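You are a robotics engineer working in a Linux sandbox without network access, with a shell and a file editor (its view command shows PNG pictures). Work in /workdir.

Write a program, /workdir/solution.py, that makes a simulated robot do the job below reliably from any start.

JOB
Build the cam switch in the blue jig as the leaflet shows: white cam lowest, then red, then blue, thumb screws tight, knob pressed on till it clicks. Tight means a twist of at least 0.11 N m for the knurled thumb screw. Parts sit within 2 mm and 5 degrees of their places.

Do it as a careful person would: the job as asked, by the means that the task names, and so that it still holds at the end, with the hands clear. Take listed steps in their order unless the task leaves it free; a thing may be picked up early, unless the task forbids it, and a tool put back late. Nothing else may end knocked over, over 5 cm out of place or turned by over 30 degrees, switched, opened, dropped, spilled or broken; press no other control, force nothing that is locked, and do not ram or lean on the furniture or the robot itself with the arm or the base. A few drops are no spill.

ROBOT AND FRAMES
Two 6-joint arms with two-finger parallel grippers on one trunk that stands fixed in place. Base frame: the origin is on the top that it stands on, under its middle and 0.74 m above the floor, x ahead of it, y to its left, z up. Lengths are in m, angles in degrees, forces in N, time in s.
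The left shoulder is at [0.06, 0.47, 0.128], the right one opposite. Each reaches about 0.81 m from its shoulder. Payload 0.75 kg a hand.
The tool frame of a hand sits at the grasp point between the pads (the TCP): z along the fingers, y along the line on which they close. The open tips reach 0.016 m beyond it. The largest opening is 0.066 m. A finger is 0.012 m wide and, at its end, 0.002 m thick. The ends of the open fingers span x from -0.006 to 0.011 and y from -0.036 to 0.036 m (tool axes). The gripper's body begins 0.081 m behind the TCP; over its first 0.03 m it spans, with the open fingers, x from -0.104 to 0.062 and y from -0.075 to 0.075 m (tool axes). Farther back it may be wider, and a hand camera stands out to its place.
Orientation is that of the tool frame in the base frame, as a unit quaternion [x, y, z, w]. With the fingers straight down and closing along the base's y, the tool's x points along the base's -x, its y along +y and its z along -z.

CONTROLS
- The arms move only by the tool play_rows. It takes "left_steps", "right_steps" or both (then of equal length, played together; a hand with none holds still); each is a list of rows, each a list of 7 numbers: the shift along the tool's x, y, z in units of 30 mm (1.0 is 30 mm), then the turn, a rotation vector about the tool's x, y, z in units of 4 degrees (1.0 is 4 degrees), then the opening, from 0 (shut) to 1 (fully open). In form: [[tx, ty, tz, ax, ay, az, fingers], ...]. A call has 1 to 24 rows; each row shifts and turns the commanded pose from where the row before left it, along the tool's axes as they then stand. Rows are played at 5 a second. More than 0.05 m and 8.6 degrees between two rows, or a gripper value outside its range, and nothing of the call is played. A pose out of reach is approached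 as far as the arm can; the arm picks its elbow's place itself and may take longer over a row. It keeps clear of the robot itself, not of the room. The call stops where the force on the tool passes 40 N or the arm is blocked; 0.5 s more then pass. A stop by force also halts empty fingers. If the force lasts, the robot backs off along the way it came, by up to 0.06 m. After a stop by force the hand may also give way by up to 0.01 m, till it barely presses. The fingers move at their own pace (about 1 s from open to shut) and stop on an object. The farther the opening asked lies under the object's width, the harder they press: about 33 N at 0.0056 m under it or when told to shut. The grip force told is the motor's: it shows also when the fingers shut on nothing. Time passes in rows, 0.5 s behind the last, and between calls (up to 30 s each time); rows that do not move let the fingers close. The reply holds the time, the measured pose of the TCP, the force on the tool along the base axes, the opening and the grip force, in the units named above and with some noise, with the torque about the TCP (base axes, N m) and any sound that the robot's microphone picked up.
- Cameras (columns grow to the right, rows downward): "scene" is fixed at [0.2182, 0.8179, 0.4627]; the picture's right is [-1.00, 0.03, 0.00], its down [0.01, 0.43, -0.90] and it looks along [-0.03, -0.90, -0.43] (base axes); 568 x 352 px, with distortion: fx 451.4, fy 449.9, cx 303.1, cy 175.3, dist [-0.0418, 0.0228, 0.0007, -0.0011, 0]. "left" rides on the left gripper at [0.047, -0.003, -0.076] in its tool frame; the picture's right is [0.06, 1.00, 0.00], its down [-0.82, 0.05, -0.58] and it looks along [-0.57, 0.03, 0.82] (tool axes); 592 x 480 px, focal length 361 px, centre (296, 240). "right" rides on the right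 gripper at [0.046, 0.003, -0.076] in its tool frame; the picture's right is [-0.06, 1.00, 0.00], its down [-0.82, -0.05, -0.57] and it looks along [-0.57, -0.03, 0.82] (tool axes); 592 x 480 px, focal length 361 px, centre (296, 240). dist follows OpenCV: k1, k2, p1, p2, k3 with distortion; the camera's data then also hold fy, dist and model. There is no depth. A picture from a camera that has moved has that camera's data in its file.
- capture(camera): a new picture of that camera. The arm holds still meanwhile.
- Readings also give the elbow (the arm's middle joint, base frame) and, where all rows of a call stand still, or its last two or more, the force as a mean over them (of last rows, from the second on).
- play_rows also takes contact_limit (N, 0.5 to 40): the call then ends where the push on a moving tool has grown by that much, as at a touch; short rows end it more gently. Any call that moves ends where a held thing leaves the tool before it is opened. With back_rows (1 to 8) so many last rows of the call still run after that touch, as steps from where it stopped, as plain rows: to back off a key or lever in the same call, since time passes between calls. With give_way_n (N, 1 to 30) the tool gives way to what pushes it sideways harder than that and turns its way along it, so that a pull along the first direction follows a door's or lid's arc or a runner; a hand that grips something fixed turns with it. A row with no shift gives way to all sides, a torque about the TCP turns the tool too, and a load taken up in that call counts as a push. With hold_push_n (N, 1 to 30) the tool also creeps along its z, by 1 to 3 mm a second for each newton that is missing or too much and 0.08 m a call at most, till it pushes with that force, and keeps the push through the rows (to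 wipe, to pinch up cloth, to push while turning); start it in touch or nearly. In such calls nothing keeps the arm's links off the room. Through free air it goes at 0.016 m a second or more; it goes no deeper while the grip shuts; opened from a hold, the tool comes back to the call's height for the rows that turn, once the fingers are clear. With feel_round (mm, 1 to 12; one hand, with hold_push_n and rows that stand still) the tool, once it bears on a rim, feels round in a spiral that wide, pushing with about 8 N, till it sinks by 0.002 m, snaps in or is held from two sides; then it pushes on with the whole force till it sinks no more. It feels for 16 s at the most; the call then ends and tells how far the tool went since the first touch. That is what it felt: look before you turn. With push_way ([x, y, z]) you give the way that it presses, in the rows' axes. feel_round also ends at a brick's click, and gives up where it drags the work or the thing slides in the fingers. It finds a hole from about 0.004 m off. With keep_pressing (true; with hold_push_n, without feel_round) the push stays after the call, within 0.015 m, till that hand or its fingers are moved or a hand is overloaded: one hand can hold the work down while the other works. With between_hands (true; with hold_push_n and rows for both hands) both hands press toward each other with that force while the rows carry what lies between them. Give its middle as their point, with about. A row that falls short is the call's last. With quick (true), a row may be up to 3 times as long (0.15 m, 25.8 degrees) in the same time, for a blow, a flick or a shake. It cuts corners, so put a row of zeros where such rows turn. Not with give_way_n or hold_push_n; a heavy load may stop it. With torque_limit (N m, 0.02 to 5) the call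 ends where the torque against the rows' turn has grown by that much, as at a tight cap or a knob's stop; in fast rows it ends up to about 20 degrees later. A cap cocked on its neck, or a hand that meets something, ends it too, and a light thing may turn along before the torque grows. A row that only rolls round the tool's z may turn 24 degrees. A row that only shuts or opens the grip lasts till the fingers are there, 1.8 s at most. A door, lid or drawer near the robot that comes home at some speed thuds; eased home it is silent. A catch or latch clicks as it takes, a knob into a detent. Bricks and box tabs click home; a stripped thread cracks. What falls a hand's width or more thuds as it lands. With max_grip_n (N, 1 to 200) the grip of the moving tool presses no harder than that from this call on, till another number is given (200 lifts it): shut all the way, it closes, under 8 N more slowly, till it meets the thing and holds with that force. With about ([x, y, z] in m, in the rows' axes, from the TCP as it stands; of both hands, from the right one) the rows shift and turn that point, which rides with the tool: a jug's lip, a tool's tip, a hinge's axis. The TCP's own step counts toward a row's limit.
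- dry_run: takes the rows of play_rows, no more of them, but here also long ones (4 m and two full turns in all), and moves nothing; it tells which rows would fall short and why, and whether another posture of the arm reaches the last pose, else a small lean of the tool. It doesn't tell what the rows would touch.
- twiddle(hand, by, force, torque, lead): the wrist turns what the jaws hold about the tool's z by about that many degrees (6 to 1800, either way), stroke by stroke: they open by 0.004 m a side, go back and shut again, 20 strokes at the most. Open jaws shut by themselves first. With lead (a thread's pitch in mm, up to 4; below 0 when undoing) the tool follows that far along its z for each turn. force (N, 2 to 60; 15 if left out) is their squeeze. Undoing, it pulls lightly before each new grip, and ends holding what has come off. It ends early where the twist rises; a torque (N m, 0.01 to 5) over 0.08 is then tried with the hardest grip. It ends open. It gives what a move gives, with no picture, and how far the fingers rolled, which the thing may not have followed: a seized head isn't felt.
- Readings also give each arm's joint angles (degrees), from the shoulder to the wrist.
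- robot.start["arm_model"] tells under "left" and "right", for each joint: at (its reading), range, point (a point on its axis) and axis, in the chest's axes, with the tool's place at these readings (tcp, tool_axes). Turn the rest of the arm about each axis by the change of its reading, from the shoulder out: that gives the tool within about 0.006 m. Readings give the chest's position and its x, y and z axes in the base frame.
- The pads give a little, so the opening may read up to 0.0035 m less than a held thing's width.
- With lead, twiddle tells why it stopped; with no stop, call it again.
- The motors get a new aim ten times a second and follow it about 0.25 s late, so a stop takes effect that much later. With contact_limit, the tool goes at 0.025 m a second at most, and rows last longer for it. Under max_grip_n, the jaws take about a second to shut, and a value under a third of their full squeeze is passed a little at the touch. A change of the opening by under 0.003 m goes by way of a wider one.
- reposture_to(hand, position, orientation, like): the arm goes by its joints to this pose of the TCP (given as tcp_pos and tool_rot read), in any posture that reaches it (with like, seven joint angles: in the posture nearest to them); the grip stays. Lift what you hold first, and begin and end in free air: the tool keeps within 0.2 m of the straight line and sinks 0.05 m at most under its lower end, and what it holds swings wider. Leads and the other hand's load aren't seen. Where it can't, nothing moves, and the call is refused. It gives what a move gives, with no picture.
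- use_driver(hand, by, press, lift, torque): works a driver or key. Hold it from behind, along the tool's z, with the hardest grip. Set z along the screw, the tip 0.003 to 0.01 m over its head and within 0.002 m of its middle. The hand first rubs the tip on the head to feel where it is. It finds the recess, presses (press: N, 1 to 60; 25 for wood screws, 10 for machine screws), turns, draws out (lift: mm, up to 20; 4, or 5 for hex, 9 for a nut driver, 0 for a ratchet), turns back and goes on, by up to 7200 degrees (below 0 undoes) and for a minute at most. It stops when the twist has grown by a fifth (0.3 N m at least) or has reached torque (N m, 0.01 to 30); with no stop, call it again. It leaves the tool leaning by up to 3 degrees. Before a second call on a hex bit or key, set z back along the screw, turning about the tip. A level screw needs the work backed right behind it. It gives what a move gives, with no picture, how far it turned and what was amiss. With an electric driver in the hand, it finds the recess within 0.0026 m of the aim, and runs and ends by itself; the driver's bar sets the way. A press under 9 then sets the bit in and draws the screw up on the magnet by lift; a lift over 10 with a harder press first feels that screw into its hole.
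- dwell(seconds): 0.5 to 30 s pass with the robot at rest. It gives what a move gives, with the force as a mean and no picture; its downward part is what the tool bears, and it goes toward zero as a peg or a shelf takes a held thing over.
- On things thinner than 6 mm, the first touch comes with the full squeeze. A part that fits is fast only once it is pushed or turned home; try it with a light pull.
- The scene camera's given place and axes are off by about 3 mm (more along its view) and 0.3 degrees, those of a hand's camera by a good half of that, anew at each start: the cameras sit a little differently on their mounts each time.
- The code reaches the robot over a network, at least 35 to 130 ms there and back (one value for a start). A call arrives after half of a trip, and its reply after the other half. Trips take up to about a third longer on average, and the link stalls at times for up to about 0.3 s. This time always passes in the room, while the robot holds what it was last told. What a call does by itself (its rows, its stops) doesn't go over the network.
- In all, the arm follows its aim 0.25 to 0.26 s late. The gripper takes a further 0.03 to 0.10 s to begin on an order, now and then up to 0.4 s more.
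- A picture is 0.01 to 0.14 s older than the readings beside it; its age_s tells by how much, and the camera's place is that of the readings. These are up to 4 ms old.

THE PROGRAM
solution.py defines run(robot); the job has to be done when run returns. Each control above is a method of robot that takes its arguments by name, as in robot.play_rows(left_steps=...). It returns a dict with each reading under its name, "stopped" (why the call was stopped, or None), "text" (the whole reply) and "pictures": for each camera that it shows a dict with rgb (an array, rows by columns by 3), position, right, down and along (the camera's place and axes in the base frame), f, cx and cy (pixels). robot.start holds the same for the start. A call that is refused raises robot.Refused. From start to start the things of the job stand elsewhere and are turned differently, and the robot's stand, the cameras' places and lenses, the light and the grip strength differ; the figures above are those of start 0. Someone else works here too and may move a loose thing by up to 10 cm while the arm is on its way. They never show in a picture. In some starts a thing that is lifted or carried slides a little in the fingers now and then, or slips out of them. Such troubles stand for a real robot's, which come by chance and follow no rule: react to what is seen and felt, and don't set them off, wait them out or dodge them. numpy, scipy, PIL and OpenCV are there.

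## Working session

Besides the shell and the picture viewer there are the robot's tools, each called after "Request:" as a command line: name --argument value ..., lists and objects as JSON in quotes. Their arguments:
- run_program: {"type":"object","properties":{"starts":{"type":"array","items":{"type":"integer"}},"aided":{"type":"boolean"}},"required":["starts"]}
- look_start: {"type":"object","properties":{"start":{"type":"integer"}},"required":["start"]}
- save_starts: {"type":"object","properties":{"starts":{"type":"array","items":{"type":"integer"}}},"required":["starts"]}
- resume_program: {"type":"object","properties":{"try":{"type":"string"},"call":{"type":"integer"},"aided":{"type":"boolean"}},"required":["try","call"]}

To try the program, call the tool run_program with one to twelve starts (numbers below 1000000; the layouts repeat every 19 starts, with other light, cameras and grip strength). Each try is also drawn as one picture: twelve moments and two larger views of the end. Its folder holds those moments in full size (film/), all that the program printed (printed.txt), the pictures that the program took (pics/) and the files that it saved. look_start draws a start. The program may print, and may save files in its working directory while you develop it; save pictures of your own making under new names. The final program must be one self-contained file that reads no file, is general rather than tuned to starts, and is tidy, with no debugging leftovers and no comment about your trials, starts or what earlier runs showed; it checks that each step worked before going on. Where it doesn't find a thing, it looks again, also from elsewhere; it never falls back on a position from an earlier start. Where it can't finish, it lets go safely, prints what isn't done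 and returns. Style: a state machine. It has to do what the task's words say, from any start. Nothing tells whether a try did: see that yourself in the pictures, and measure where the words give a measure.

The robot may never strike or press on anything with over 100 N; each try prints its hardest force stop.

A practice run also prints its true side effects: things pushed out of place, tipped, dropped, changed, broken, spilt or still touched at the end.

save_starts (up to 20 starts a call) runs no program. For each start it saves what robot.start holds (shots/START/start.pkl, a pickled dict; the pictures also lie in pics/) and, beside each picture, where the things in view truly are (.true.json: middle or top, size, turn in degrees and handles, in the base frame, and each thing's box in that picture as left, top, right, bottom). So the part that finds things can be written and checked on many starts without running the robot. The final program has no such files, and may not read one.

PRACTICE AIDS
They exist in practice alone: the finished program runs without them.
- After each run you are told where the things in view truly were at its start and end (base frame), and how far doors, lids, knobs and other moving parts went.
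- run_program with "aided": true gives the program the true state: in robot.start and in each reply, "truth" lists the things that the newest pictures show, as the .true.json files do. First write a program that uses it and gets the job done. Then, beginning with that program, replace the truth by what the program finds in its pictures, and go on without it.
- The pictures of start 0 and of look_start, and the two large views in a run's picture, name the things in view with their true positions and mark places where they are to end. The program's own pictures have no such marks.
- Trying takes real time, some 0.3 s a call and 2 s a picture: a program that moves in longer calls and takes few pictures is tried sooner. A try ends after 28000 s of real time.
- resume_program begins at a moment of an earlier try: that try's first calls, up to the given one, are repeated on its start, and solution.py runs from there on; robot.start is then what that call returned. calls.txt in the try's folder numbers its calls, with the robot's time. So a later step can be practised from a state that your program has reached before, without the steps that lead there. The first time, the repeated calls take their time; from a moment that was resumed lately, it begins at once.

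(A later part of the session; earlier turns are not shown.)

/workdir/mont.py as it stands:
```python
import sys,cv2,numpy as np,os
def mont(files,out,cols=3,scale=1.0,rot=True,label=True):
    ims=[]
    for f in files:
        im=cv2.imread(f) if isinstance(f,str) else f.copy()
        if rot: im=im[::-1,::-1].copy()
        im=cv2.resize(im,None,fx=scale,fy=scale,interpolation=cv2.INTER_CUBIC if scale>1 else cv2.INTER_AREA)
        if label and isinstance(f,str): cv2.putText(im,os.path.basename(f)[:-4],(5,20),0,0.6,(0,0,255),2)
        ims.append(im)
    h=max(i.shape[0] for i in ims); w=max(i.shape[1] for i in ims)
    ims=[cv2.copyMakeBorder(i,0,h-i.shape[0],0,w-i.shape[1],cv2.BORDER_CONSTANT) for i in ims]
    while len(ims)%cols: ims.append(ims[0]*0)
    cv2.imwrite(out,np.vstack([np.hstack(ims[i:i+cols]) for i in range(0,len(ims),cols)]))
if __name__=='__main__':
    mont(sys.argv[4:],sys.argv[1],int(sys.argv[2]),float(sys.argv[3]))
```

View /workdir/v/a.png

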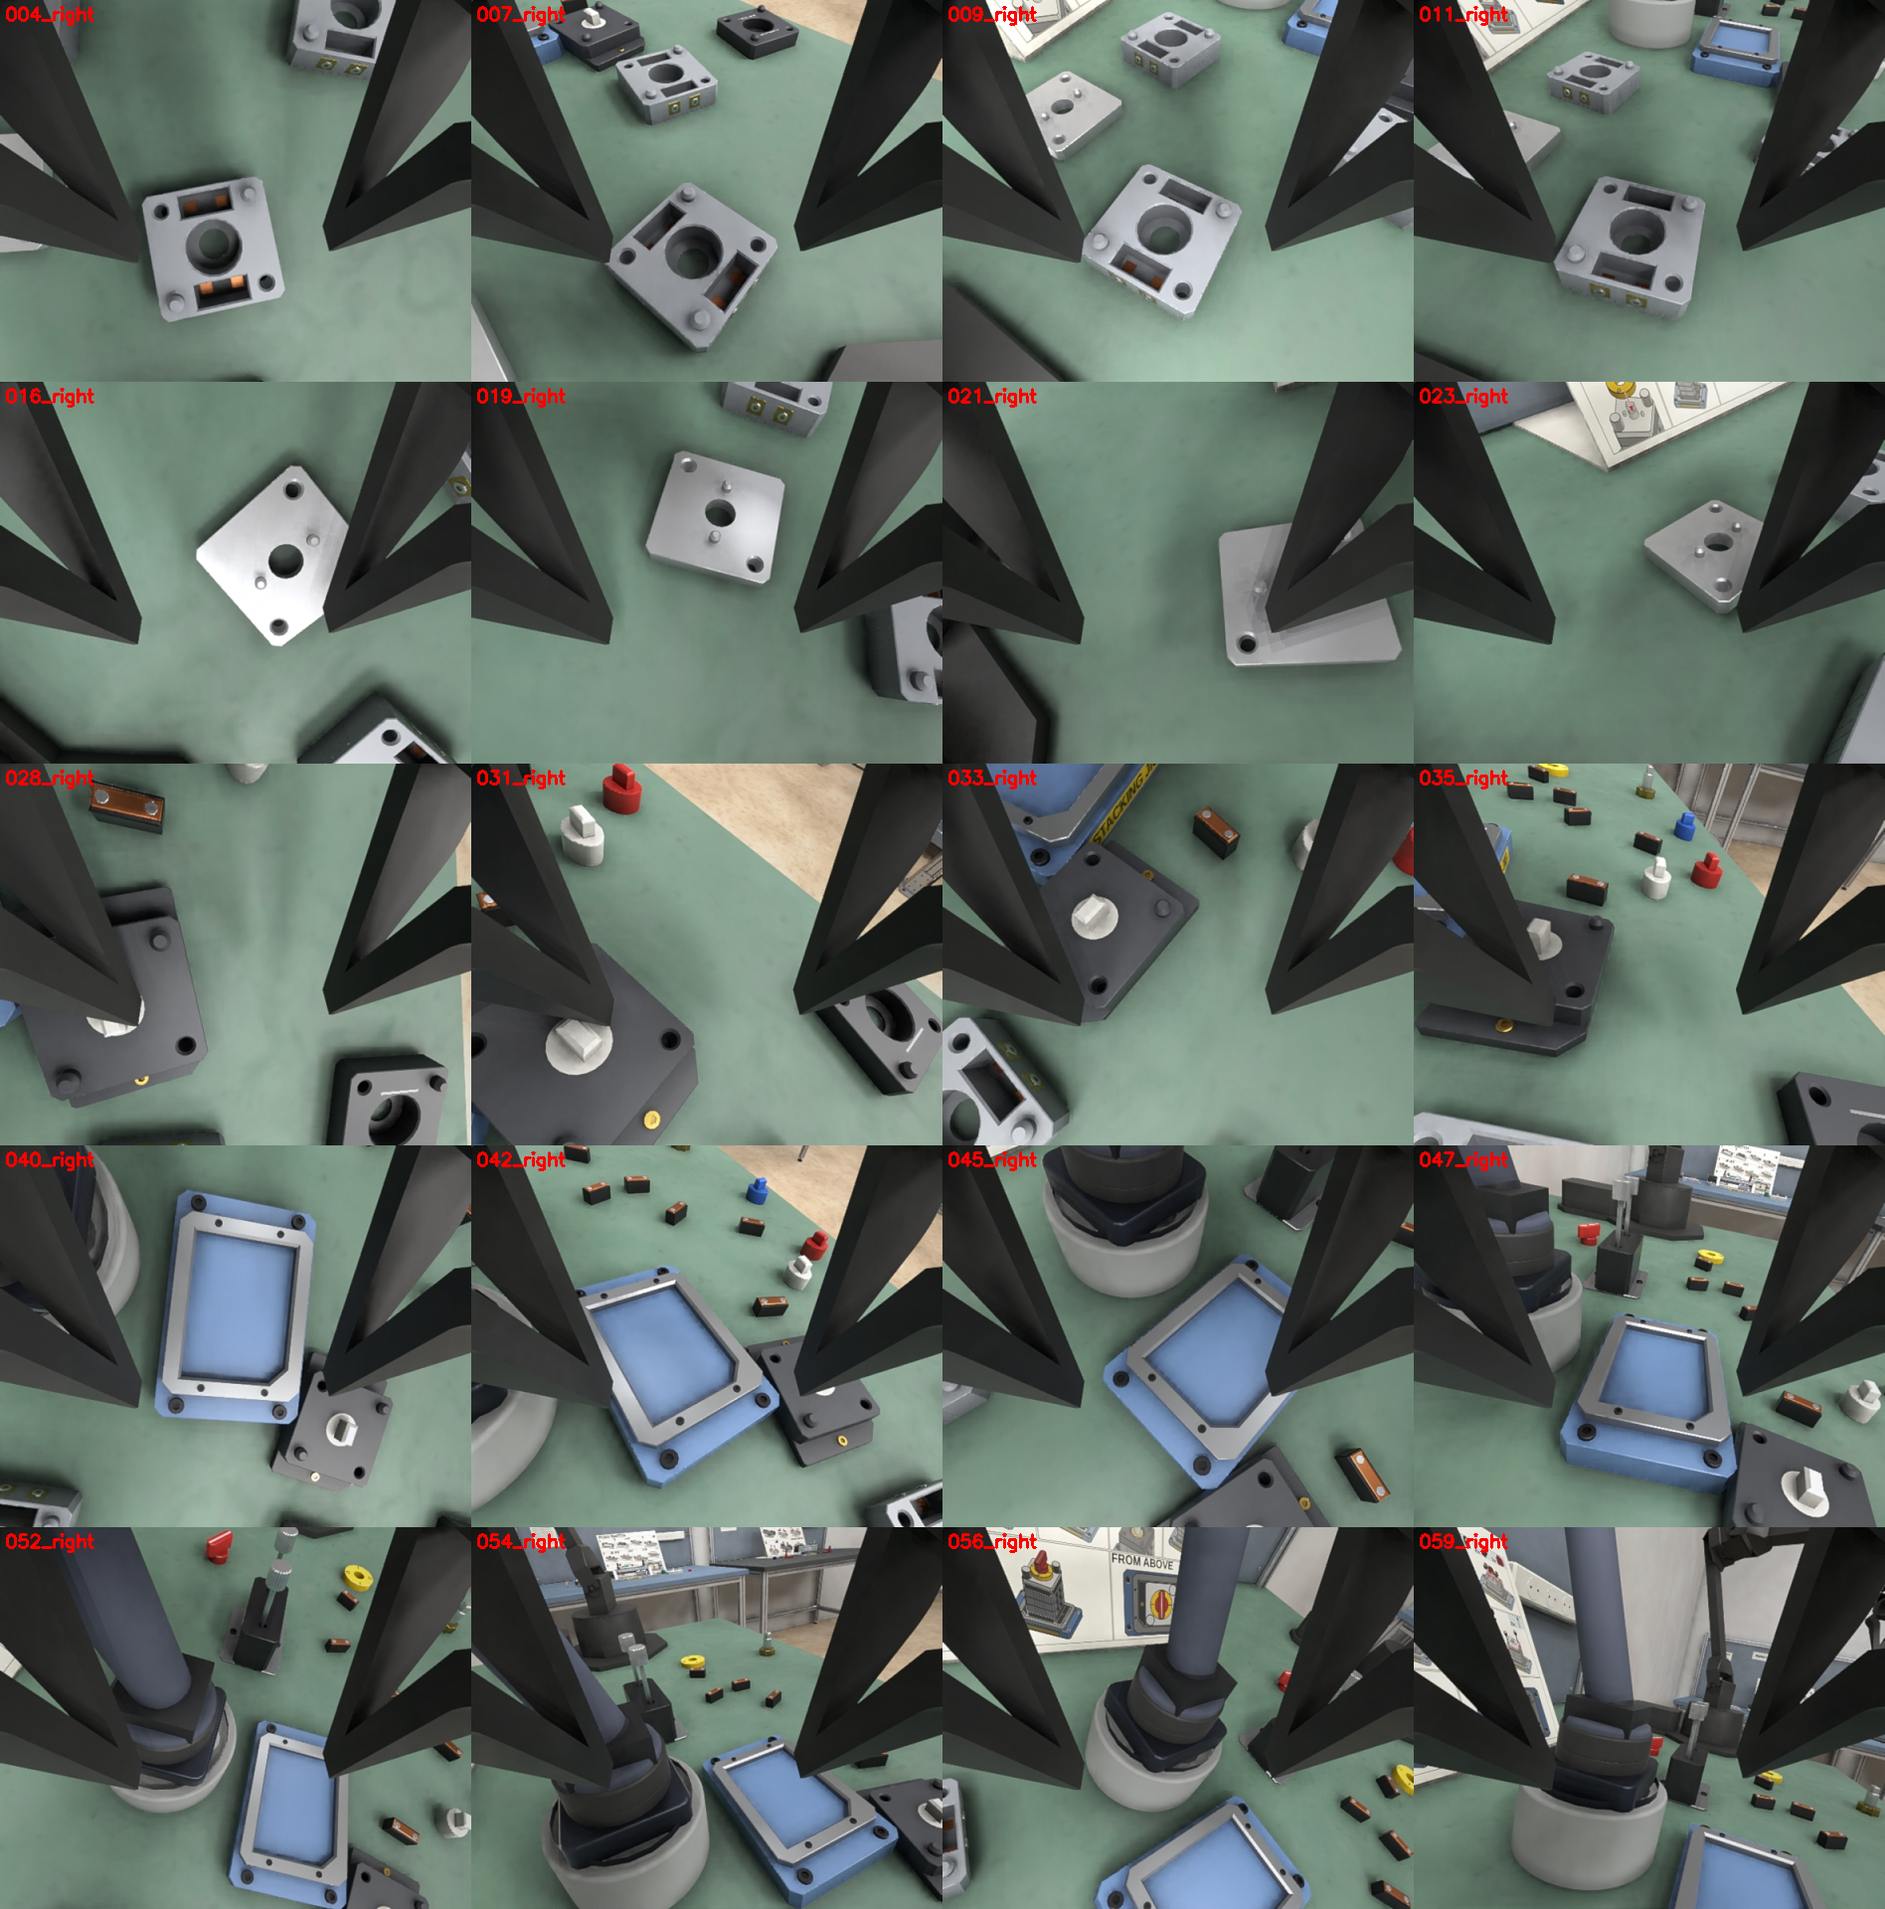

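View /workdir/v/b.png

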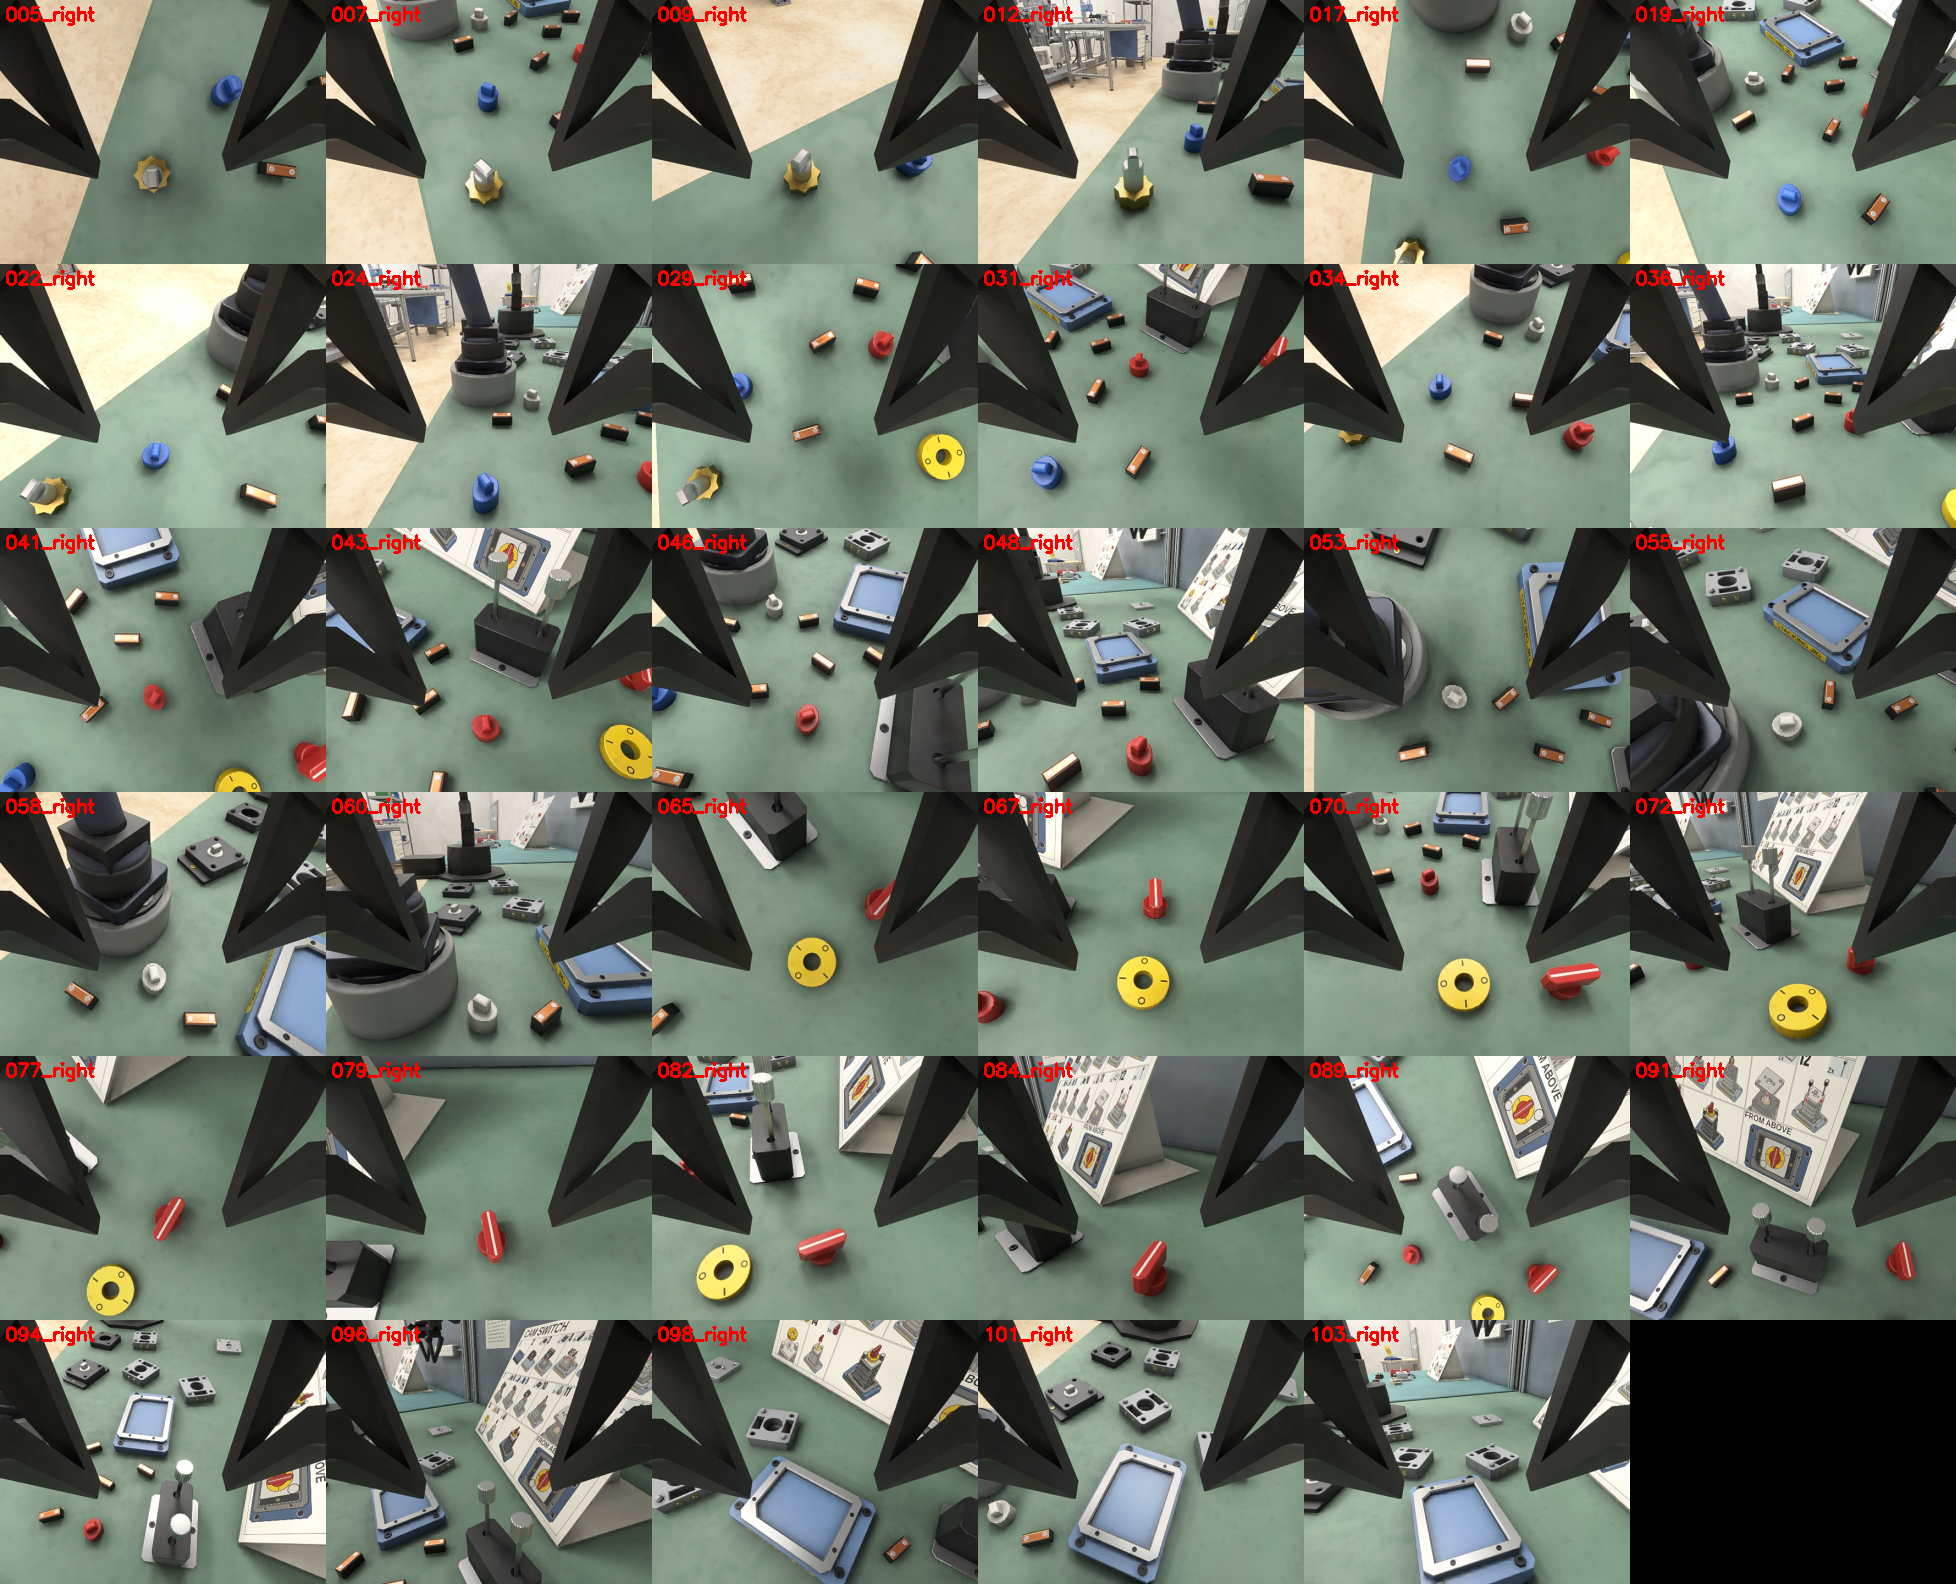

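```bash
cd /workdir; cat > crop.py <<'EOF'
import sys,cv2,numpy as np
from mont import mont
def crop(f,cx,cy,w,out=480,gamma=1.0):
    im=cv2.imread(f)[::-1,::-1]
    s=out/w; M=np.array([[s,0,out/2-s*cx],[0,s,out/2-s*cy]])
    o=cv2.warpAffine(im,M,(out,out),flags=cv2.INTER_CUBIC)
    return (255*(o/255.)**gamma).astype(np.uint8)
EOF
python3 -c "
from crop import *
A='runs/005_start0/pics/%03d_right.png'; B='runs/005_start10/pics/%03d_right.png'
mont([crop(A%4,268,312,210,600),crop(A%11,275,310,210,600),crop(A%19,308,170,200,600),crop(A%40,300,200,310,600),crop(A%47,290,320,250,600),crop(A%40,420,345,200,600,.7)],'v/a.png',3,rot=False)
mont([crop(B%5,276,318,100),crop(B%12,280,325,130),crop(B%9,270,318,130),crop(B%7,286,330,130),crop(B%53,272,308,80),crop(B%60,284,402,100),crop(B%58,280,338,90),crop(B%55,284,362,90),crop(B%60,400,408,90),crop(B%84,312,382,130),crop(B%82,310,355,130),crop(B%72,305,398,130)],'v/b.png',4,rot=False)
"
```

```text
(no output)
```

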